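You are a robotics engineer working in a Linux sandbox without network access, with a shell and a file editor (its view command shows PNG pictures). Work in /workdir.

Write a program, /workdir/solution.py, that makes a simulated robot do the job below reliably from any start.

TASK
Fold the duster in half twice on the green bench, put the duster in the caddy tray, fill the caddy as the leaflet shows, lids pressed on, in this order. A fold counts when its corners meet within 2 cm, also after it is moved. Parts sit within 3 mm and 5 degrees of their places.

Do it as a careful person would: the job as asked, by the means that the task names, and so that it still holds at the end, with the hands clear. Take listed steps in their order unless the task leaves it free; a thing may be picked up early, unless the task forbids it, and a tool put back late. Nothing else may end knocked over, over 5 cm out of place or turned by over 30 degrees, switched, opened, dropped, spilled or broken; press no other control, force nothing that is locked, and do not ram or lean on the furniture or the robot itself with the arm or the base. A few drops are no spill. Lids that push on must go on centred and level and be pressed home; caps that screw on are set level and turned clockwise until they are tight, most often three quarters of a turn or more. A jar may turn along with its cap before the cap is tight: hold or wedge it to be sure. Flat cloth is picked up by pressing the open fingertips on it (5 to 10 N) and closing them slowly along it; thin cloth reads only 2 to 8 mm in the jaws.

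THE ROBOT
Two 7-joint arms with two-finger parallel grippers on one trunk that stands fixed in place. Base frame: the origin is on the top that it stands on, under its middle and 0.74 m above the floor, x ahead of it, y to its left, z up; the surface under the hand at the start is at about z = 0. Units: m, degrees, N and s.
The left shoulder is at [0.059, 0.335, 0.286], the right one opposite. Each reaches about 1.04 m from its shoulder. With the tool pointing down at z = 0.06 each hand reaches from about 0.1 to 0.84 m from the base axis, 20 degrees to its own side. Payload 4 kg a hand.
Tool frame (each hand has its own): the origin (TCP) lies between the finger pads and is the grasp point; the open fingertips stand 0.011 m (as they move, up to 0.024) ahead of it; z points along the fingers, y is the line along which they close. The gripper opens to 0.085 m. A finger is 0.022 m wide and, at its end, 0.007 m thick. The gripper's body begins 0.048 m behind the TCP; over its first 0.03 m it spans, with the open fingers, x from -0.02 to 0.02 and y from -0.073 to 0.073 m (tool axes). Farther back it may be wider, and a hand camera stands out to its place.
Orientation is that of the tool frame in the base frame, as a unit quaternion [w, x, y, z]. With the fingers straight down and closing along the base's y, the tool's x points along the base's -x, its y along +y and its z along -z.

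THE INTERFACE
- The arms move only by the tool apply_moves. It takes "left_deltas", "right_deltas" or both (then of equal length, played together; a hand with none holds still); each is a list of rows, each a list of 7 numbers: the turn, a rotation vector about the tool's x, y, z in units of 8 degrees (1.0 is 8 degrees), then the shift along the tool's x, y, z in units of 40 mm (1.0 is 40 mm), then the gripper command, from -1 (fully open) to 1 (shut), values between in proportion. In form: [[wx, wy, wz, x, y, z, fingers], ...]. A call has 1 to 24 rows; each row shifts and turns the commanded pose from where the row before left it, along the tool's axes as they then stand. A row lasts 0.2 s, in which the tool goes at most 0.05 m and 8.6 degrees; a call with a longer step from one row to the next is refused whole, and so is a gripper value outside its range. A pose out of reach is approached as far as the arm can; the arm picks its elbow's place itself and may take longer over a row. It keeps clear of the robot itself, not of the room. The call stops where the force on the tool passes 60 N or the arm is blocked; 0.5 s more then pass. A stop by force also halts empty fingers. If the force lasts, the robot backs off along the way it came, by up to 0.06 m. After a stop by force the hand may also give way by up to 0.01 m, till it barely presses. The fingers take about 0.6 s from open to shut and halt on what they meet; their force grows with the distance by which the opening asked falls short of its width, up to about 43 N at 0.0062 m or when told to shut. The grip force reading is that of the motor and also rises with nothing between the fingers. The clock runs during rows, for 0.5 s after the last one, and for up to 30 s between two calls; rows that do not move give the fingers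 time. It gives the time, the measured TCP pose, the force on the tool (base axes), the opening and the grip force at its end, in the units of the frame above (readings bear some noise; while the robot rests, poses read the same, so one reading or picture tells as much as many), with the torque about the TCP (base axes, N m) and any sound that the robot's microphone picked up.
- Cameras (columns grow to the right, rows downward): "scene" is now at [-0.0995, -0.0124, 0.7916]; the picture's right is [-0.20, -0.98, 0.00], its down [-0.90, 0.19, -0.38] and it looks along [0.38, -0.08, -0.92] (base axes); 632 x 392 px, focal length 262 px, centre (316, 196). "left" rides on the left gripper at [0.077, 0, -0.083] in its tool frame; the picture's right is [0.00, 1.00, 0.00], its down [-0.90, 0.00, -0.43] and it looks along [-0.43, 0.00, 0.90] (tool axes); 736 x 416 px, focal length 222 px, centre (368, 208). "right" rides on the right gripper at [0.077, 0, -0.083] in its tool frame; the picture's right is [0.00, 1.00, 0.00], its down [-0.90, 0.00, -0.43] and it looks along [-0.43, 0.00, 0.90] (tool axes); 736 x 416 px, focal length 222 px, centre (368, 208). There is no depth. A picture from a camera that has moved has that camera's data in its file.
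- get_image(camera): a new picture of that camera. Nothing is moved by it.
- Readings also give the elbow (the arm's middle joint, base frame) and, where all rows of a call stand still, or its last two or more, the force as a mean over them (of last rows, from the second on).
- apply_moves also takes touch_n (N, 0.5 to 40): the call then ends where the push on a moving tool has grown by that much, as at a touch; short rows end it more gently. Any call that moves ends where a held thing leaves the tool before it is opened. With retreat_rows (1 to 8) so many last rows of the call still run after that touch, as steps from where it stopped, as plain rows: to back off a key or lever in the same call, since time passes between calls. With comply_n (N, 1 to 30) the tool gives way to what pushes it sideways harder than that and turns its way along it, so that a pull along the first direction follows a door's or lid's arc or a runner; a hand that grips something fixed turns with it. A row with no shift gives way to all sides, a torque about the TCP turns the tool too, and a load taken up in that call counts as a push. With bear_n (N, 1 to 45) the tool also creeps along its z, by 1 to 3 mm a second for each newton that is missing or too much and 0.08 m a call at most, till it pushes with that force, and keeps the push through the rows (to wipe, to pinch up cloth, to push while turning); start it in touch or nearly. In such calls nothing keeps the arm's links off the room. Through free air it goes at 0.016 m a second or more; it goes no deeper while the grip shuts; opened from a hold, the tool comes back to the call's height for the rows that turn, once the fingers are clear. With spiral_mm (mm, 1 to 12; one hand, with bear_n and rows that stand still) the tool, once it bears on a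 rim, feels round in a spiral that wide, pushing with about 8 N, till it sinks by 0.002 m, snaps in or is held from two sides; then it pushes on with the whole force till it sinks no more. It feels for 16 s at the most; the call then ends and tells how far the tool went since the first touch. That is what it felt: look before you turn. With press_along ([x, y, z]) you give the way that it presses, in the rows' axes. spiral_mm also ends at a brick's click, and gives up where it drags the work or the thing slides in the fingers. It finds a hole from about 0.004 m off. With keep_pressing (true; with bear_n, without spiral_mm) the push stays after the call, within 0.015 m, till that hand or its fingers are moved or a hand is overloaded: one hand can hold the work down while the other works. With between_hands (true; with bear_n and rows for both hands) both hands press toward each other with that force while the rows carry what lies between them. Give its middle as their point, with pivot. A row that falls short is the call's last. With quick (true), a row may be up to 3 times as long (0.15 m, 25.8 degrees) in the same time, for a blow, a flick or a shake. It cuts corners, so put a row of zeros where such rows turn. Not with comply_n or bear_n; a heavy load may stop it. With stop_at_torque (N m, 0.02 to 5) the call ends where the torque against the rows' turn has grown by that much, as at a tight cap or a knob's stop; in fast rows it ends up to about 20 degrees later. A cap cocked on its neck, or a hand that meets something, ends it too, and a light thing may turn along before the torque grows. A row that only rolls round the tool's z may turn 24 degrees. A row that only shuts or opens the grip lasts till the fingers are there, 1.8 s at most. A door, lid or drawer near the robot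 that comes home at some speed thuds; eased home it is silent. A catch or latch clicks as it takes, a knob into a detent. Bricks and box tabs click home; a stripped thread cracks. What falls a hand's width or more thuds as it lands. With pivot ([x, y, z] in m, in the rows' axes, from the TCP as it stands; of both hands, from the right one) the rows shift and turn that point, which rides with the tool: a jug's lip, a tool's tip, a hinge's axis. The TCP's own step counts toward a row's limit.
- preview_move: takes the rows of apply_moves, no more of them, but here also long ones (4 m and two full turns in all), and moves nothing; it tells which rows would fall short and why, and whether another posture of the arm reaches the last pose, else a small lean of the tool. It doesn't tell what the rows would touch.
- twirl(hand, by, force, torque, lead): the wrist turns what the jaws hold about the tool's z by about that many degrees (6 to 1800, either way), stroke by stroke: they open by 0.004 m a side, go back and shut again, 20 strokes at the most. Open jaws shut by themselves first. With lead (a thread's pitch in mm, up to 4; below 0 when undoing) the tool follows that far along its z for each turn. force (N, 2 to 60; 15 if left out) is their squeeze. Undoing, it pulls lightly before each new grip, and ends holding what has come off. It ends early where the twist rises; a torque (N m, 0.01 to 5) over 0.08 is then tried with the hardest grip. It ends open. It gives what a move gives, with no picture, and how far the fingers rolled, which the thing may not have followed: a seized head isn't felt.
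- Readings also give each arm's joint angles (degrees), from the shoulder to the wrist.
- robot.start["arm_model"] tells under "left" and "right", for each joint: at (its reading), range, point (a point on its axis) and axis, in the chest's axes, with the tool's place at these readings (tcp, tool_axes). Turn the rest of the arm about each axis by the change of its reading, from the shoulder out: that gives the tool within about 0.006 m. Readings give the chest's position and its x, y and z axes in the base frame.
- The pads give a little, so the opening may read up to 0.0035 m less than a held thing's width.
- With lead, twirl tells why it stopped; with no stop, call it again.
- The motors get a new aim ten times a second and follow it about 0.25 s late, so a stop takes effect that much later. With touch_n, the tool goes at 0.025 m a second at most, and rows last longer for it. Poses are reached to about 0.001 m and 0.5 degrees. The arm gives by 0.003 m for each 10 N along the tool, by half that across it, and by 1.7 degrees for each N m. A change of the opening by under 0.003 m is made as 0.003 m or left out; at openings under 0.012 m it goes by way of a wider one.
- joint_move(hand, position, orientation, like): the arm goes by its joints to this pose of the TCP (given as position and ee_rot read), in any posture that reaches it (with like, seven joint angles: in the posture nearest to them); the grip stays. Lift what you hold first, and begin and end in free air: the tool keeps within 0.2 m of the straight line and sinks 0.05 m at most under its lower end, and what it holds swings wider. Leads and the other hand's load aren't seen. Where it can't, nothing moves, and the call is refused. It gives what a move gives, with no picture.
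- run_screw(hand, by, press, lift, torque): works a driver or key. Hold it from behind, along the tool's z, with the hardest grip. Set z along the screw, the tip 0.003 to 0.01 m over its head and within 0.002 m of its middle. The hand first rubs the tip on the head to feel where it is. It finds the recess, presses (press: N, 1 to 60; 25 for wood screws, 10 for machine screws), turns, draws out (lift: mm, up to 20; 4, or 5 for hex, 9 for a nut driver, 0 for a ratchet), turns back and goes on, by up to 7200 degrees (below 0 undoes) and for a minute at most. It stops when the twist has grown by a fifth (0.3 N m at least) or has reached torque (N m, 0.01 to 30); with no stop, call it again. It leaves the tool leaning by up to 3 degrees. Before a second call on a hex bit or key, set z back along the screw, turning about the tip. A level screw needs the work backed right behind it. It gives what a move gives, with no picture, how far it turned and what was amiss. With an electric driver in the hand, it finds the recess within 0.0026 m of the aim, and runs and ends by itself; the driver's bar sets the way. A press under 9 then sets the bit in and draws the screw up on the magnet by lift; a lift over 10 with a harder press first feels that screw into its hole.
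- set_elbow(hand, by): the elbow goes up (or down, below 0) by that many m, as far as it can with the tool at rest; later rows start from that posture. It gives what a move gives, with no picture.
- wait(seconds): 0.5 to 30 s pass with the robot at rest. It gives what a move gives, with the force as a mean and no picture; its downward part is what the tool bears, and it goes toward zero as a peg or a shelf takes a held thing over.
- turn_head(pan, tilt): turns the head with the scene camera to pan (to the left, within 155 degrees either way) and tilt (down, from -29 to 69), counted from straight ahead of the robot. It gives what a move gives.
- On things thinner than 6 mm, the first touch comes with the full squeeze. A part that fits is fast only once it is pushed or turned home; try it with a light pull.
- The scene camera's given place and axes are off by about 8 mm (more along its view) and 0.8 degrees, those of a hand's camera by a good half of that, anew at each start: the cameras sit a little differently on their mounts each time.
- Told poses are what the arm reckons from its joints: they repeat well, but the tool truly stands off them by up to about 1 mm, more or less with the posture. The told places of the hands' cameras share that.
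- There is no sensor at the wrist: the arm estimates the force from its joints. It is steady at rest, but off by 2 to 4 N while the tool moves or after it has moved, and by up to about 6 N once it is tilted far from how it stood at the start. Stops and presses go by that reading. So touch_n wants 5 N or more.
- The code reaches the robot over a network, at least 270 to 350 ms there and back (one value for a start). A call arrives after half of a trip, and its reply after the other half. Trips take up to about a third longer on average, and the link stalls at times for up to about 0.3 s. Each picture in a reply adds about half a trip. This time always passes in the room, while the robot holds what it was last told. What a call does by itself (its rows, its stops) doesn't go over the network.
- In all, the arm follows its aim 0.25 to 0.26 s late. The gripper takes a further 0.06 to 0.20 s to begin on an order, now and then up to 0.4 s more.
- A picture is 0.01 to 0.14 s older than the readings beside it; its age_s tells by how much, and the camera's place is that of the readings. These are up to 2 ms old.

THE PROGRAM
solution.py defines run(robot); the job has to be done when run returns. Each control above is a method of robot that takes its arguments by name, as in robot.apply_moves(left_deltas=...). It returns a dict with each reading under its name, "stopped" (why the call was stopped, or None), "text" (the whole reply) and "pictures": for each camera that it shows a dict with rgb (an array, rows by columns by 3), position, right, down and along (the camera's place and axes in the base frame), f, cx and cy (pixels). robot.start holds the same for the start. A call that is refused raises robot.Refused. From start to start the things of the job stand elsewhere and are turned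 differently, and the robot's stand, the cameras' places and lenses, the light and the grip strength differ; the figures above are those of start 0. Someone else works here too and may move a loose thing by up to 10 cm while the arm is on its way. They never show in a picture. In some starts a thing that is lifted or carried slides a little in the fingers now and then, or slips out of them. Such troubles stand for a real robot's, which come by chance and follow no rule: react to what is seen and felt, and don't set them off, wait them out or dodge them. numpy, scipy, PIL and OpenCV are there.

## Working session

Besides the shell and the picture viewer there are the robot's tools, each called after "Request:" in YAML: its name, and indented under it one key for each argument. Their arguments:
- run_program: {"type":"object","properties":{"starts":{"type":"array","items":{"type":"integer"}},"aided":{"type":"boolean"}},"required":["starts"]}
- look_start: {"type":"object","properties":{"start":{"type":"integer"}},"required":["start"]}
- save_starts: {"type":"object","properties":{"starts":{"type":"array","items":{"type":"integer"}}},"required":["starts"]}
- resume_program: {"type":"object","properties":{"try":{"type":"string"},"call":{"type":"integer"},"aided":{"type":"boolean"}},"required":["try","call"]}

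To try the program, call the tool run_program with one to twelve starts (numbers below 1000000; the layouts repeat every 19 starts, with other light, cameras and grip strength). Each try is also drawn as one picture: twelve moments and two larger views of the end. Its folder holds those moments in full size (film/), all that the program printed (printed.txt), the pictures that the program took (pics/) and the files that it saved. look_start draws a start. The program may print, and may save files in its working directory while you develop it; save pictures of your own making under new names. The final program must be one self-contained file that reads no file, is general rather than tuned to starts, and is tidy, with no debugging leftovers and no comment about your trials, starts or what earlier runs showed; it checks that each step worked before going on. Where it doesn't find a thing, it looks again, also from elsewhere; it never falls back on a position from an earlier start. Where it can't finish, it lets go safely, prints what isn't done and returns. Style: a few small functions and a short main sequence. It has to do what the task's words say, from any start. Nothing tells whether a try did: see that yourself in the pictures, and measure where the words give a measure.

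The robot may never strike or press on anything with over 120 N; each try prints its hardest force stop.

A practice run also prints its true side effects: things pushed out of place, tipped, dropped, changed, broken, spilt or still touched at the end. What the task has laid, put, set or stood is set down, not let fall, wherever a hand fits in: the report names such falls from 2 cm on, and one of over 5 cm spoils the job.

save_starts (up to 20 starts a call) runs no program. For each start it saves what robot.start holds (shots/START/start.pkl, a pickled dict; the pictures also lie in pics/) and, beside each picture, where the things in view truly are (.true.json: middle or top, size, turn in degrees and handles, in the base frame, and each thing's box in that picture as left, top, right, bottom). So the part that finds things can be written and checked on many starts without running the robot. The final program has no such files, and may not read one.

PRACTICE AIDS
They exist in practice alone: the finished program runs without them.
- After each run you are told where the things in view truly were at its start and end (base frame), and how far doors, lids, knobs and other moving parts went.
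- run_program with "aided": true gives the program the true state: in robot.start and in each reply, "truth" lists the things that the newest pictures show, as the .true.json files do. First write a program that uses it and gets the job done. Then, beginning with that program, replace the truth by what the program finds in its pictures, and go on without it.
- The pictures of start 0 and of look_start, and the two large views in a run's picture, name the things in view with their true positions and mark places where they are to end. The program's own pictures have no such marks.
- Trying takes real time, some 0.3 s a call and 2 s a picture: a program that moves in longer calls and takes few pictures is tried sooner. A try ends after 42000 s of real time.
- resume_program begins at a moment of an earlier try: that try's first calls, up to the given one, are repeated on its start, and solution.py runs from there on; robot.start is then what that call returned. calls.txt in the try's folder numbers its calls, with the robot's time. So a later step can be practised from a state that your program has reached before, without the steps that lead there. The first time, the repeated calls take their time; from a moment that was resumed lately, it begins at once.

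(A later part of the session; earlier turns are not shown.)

View /workdir/v/b.png

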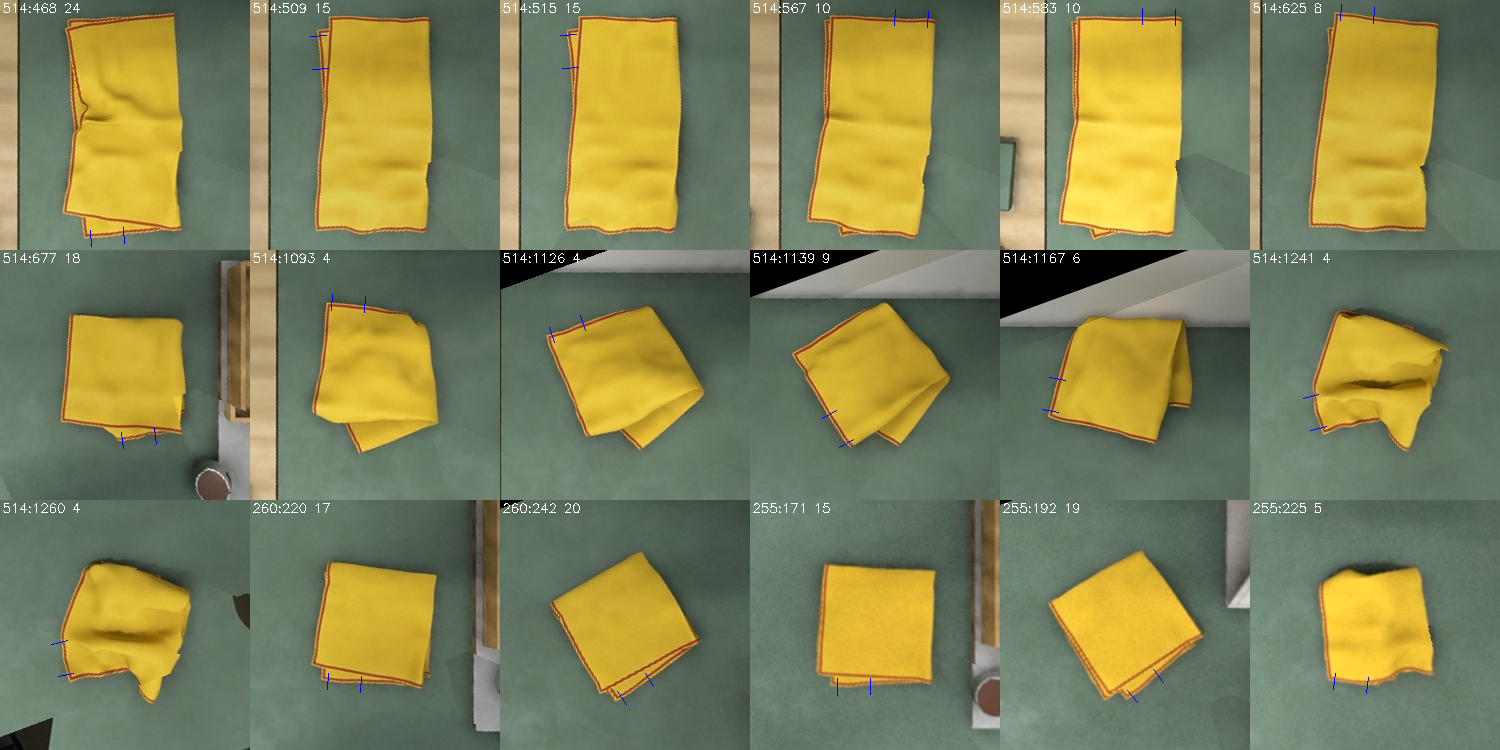

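Request:
resume_program:
  try: "110_start514"
  call: 380
  aided: true

```text
start 514: the program ran to its end; ended at 936 s after 37 calls; force stops 0; side effects: duster is still touched; picture: runs/120_start514/film.png
truly, at the start (base frame, m): duster middle [0.391, 0.361, 0.022], its own corners [[0.322, 0.299, 0.005], [0.308, 0.387, 0.001], [0.439, 0.337, 0.025], [0.438, 0.268, 0.001]], 20% lying open; green bench top [0.325, -0.135, 0.0], turned 90.0 degrees; caddy tray top [0.365, -0.078, 0.018], turned 90.0 degrees; small oil bottle middle [0.414, -0.489, 0.015], turned 2.0 degrees; small cleaner bottle middle [0.264, -0.383, 0.053], turned -104.0 degrees; small cream bottle middle [0.31, -0.395, 0.053], turned -90.0 degrees; polish tin middle [0.184, 0.043, 0.021], turned -31.0 degrees; polish tin middle [0.175, -0.051, 0.026], turned -46.0 degrees; shine brush middle [0.185, -0.407, 0.028], turned -102.0 degrees; polish knob middle [0.26, -0.432, 0.035], turned 76.0 degrees; polish lid middle [0.192, -0.315, 0.017], turned -172.0 degrees; polish lid middle [0.178, -0.169, 0.017], turned -65.0 degrees; caddy leaflet middle [0.593, -0.259, 0.133], turned -90.0 degrees; care caddy middle [0.365, -0.157, 0.026], turned -90.0 degrees; caddy board middle [0.315, -0.205, 0.006], turned -90.0 degrees
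truly, at the end (base frame, m): duster middle [0.385, 0.286, 0.003], its own corners [[0.451, 0.432, 0.001], [0.23, 0.246, 0.004], [0.231, 0.251, 0.005], [0.448, 0.433, 0.005]], 51% lying open; green bench top [0.325, -0.135, 0.0], turned 90.0 degrees; caddy tray top [0.365, -0.078, 0.018], turned 90.0 degrees; small oil bottle middle [0.414, -0.489, 0.015], turned 2.0 degrees; small cleaner bottle middle [0.264, -0.383, 0.053], turned -104.0 degrees; small cream bottle middle [0.31, -0.395, 0.053], turned -90.0 degrees; polish tin middle [0.184, 0.043, 0.021], turned -31.0 degrees; polish tin middle [0.175, -0.051, 0.026], turned -46.0 degrees; shine brush middle [0.185, -0.407, 0.028], turned -102.0 degrees; polish knob middle [0.26, -0.432, 0.035], turned 76.0 degrees; polish lid middle [0.192, -0.315, 0.017], turned -172.0 degrees; polish lid middle [0.178, -0.169, 0.017], turned -65.0 degrees; care caddy middle [0.365, -0.157, 0.026], turned -90.0 degrees; caddy board middle [0.315, -0.205, 0.006], turned -90.0 degrees; caddy leaflet middle [0.593, -0.259, 0.133], turned -90.0 degrees; balm tin middle [0.225, 0.546, 0.008], turned -85.0 degrees
truly, parts that move: brown mailer right inner wall turns from 90 (shut) to 0 (open) degrees: 0 at the start, 0 to 0 on the way, 0 at the end; brown mailer right wall top turns from 90 (shut) to 0 (open) degrees: 0 at the start, 0 to 0 on the way, 0 at the end; brown mailer right outer wall turns from 90 (shut) to 0 (open) degrees: -0 at the start, -0 to -0 on the way, -0 at the end; brown mailer right back ear turns from 90 (shut) to 0 (open) degrees: 0 at the start, 0 to 0 on the way, 0 at the end
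```

```bash
cd /workdir && cat runs/120_start514/log.txt; BOX=100,0,636,416 N=15 python3 dev/strip.py 5 120_start514
```

```text
[    0]   leans [4, 8]
[    6]   agree 0.99
[   52]   shut 11 [(0.0032, 7)]
[  208] ACT G[0,32]
[  262] VIEW 26 t 916 L None [392,438] [142,293,148,279] w 4 hem 6 open 0.5 1-143 0-143 3h3 2h4
[  267] VIEW 32 t 922 L None [392,438] [142,294,148,279] w 4 hem 6 open 0.5 1-144 0-143 3h3 1h4
[  267] stacked True
[  289]   shut 37 [(0.0, 11)]
[  289] CRASH Traceback (most recent call last):
  File "solution.py", line 2314, in run
    try: main(robot)
         ~~~~^^^^^^^
  File "solution.py", line 2324, in main
    middle=unfold(rig,view)
  File "solution.py", line 1867, in unfold
    return hang(rig, spot + 0.002 * outward, facing(np.cross(Z, outward)), 0.045)
  File "solution.py", line 1844, in hang
    shut_on(rig, ["left"], 7)
    ~~~~~~~^^^^^^^^^^^^^^^^^^
  File "solution.py", line 1723, in shut_on
    raise Trouble("the fingers closed on nothing")
<run_path>.Trouble: the fingers closed on nothing
```

View /workdir/v/a.png

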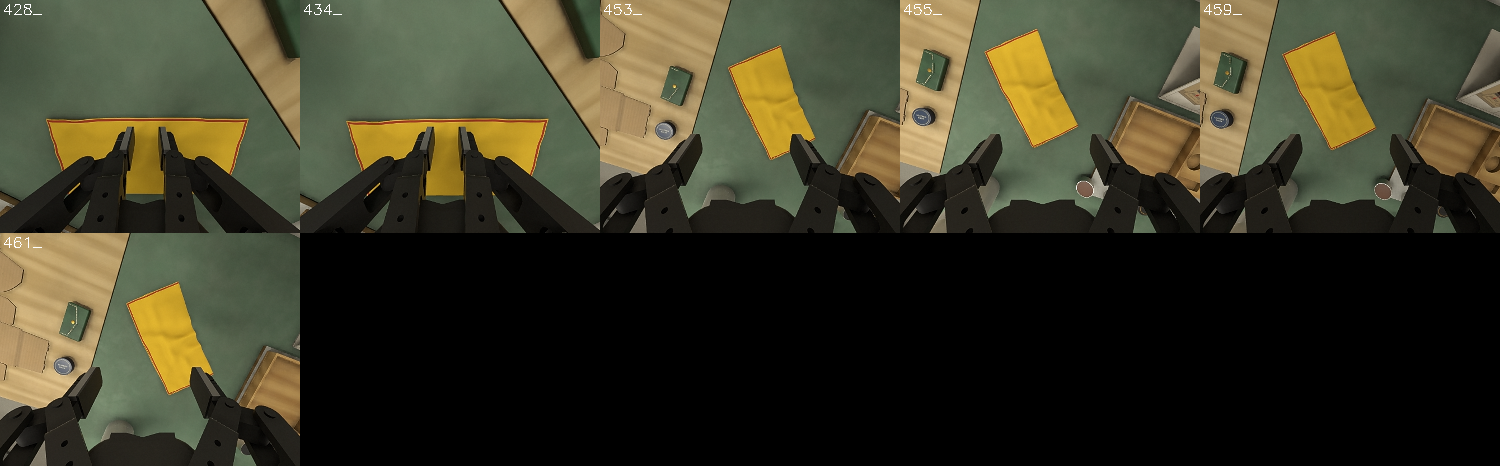

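```bash
cd /workdir && grep -n "^BASE" runs/109_start234/solution.py; cat > /tmp/e.py <<'EOF'
import sys,re; sys.path.insert(0,'/workdir/dev')
from ed import *
swap('85_cloth', hang='''def hang(rig, above, opening):
    """Pinch the duster under this pose, lift it till it falls open, and trail it onto the bench."""
    trail = [(beside(rig, x, 0.41) + z * Z, 270, 0, 0) for x, z in ((0.26, 0.39), (0.27, 0.335), (0.56, 0.04), (0.6, 0.012))]
    moves = [{"left": raised(above, 0.17)}, *(holding(rig, [{"left": hold}])[0] for hold in trail)]
    rig.jaws({"left": opening})
    rig.travel("left", above, *(move["left"] for move in moves))
    rig.glide({"left": [shifted(above, -0.055 * Z)]}, 0.015, touch_n=6)
    cnote(rig, 'down', ['left'])
    shut_on(rig, ["left"], 7)
    log('ACT H' + mm([opening, rig.width('left') * 10]))
    cnote(rig, 'pinched', ['left'])
    carry(rig, moves[:2], 0.15)
    cnote(rig, 'hung', ['left'])
    carry(rig, moves[2:], 0.12)
    release(rig, stepped(moves[-1], 0.06 * Z), 0.025)
    return beside(rig, 0.46, 0.4)
''', free_spot='''def over_free_spot(rig, view):
    """A pose above a spot well inside the duster at which the fingers have room, best near a true corner."""
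    inside = ndimage.distance_transform_edt(view.mask)
    spots = view.points(np.argwhere(inside > min(22, inside.max() / 2))[::20])
    aim = next((corner.point for corner in view.corners if corner.hemmed), beside(rig, 0.3, 0.4))
    spot = spots[np.argmax(rig.gaps(spots[:, None] * [1, 1, 0] + 0.05 * Z, 0).clip(max=0.045) - 0.02 * norm(aim - spots))]
    return holding(rig, [{"left": (level(spot, z), 200, 0, 0)} for z in (ground(rig, spot[None])[0] + 0.04, 0.15)])[0]["left"]
''', unfold='''def unfold(rig, view):
    """Undo a poor fold: lift the duster by the very edge of the layer that juts out most, with the fingers leaning on that edge."""
    for spot, outward in view.jutting_edges()[::10]:
        with suppress(NoRoom):
            yaw = facing(np.cross(Z, outward))
            holds = [{"left": (level(spot + 0.001 * outward, z), yaw, 6 * heading(yaw) @ outward, 0)} for z in (0.04, 0.15)]
            above = holding(rig, holds, square=True)[0]["left"]
            if ground(rig, spot[None])[0] == 0 and above[:3, 2] @ outward > 0:
                return hang(rig, above, 0.045)
    raise NoRoom("no edge of the duster is within reach")
''')
sub('85_cloth','return hang(rig, free_spot(rig, view), 200, 0.035)','return hang(rig, over_free_spot(rig, view), 0.035)',
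'def smooth_out(rig, hands, step):','def smooth_out(rig, hands, step, opening=0.045):','rub(rig, hands, 0.045, on_top','rub(rig, hands, opening, on_top','smooth_out(rig, HANDS, 0 * Z)','smooth_out(rig, HANDS, 0 * Z, 0.065)',
'        if view.layers != 2:\n            break','        if view.misfit(2) > 0.02 or view.hem_depth > 0.012:\n            break')
EOF
python3 /tmp/e.py; bash dev/build.sh dev/notes.py dev/exp40.py dev/exp43.py
```

```text
2255:BASE=dict(up=15,tilt=20,lo=60,f=0,zz=5,ow=75,of=5,inset=25)
DUPLICATES ['run']
```

Request:
resume_program:
  try: "110_start514"
  call: 380
  aided: true

```text
start 514: the program ran to its end; ended at 1049 s after 77 calls; force stops 0; side effects: none; picture: runs/121_start514/film.png
truly, at the start (base frame, m): duster middle [0.391, 0.361, 0.022], its own corners [[0.322, 0.299, 0.005], [0.308, 0.387, 0.001], [0.439, 0.337, 0.025], [0.438, 0.268, 0.001]], 20% lying open; green bench top [0.325, -0.135, 0.0], turned 90.0 degrees; caddy tray top [0.365, -0.078, 0.018], turned 90.0 degrees; small oil bottle middle [0.414, -0.489, 0.015], turned 2.0 degrees; small cleaner bottle middle [0.264, -0.383, 0.053], turned -104.0 degrees; small cream bottle middle [0.31, -0.395, 0.053], turned -90.0 degrees; polish tin middle [0.184, 0.043, 0.021], turned -31.0 degrees; polish tin middle [0.175, -0.051, 0.026], turned -46.0 degrees; shine brush middle [0.185, -0.407, 0.028], turned -102.0 degrees; polish knob middle [0.26, -0.432, 0.035], turned 76.0 degrees; polish lid middle [0.192, -0.315, 0.017], turned -172.0 degrees; polish lid middle [0.178, -0.169, 0.017], turned -65.0 degrees; caddy leaflet middle [0.593, -0.259, 0.133], turned -90.0 degrees; care caddy middle [0.365, -0.157, 0.026], turned -90.0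 degrees; caddy board middle [0.315, -0.205, 0.006], turned -90.0 degrees
truly, at the end (base frame, m): duster middle [0.48, 0.294, 0.01], its own corners [[0.338, 0.269, 0.001], [0.594, 0.247, 0.006], [0.594, 0.251, 0.007], [0.343, 0.29, 0.005]], 29% lying open; green bench top [0.325, -0.135, 0.0], turned 90.0 degrees; caddy tray top [0.365, -0.078, 0.018], turned 90.0 degrees; small oil bottle middle [0.414, -0.489, 0.015], turned 2.0 degrees; small cleaner bottle middle [0.264, -0.383, 0.053], turned -104.0 degrees; small cream bottle middle [0.31, -0.395, 0.053], turned -90.0 degrees; polish tin middle [0.184, 0.043, 0.021], turned -31.0 degrees; polish tin middle [0.175, -0.051, 0.026], turned -46.0 degrees; shine brush middle [0.185, -0.407, 0.028], turned -102.0 degrees; polish knob middle [0.26, -0.432, 0.035], turned 76.0 degrees; polish lid middle [0.192, -0.315, 0.017], turned -172.0 degrees; polish lid middle [0.178, -0.169, 0.017], turned -65.0 degrees; care caddy middle [0.365, -0.157, 0.026], turned -90.0 degrees; caddy board middle [0.315, -0.205, 0.006], turned -90.0 degrees; caddy leaflet middle [0.593, -0.259, 0.133], turned -90.0 degrees; leather coin purse middle [0.355, 0.546, 0.008], turned -4.0 degrees
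truly, parts that move: brown mailer right inner wall turns from 90 (shut) to 0 (open) degrees: 0 at the start, 0 to 0 on the way, 0 at the end; brown mailer right wall top turns from 90 (shut) to 0 (open) degrees: 0 at the start, 0 to 0 on the way, 0 at the end; brown mailer right outer wall turns from 90 (shut) to 0 (open) degrees: -0 at the start, -0 to -0 on the way, -0 at the end; brown mailer right back ear turns from 90 (shut) to 0 (open) degrees: 0 at the start, 0 to 0 on the way, 0 at the end
```

```bash
cd /workdir && cat runs/121_start514/log.txt; BOX=160,40,576,376 N=15 python3 dev/strip.py 5 121_start514
```

```text
[    0]   leans [4, 8]
[    5]   agree 0.99
[   59]   shut 11 [(0.0032, 7)]
[  242] ACT G[0,28]
[  294] VIEW 26 t 921 L 2 [387,439] [144,294,147,290] w 2 hem 6 open 0.51 GAP [4,5] z[1,4,4,5]
[  294]   leans [3, 7]
[  305]   agree 0.98
[  342]   shut 37 [(0.0032, 7)]
[  414] ACT Gp[32,32]
[  464]     hung 46 [0.0024, 0.0032] [[4,19,31],[-35,10,35],[-43,21,49],[24,16,36]]
[  497]     laid 48 [0.0024, 0.0032] [[-131,20,3],[-138,19,6],[-130,22,6],[-115,25,1]]
[  524] VIEW 57 t 1000 L 4 [315,312] [152,157,141,149] w 1 hem 10 open 0.26 GAP 25 [[-2,-2,3],[-9,-4,7],[0,0,7],[14,3,1]]
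[  524] stacked True
[  535]     down 61 [0.0448] [[10,32,1],[3,30,1],[11,34,3],[26,37,1]]
[  592]   shut 63 [(0.0052, 15)]
[  592] ACT H[45,52]
[  595]     pinched 64 [0.0052] [[7,14,1],[0,10,1],[7,13,2],[25,36,1]]
[  623]     hung 67 [0.0024] [[-57,13,120],[-9,-2,381],[-14,5,382],[-57,29,124]]
[  668] VIEW 77 t 1048 L None [471,449] [109,282,79,253] w 22 hem 41 open 0.29 0h3 1-60 2-33 3-71
[  668] stacked False
```

View /workdir/v/a.png

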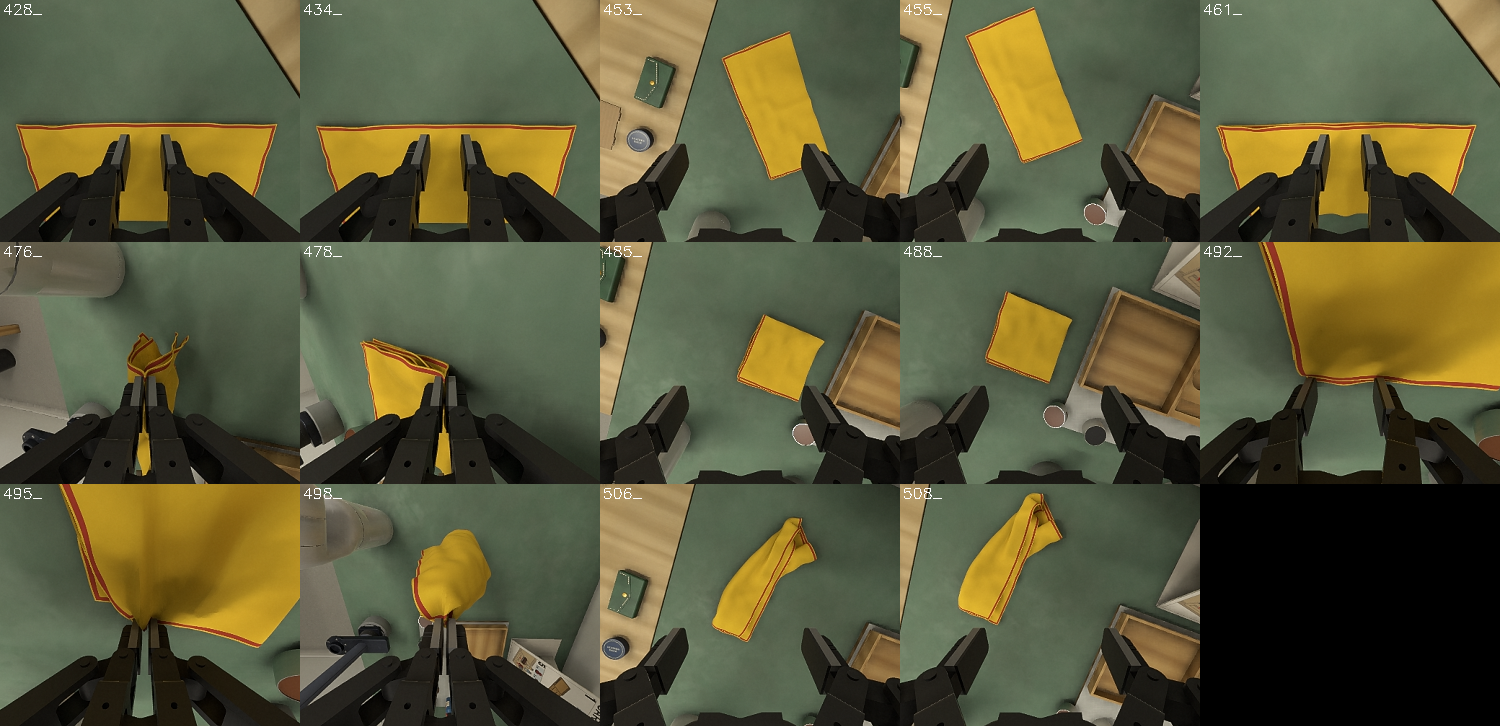

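```bash
cd /workdir && sed -i 's/smooth_out(rig, HANDS, 0 \* Z, 0.065)/smooth_out(rig, HANDS, 0 * Z, 0.07)/' src/85_cloth.py && python3 dev/tidy.py && python3 dev/unused.py; python3 -m pyflakes solution.py 2>/dev/null | head; wc -l solution.py; cp solution.py dev/cand_122.py
```

```text
2170 lines
unused []
attrs unused set()
undefined set()
longest 147 lines 2169
2169 solution.py
```

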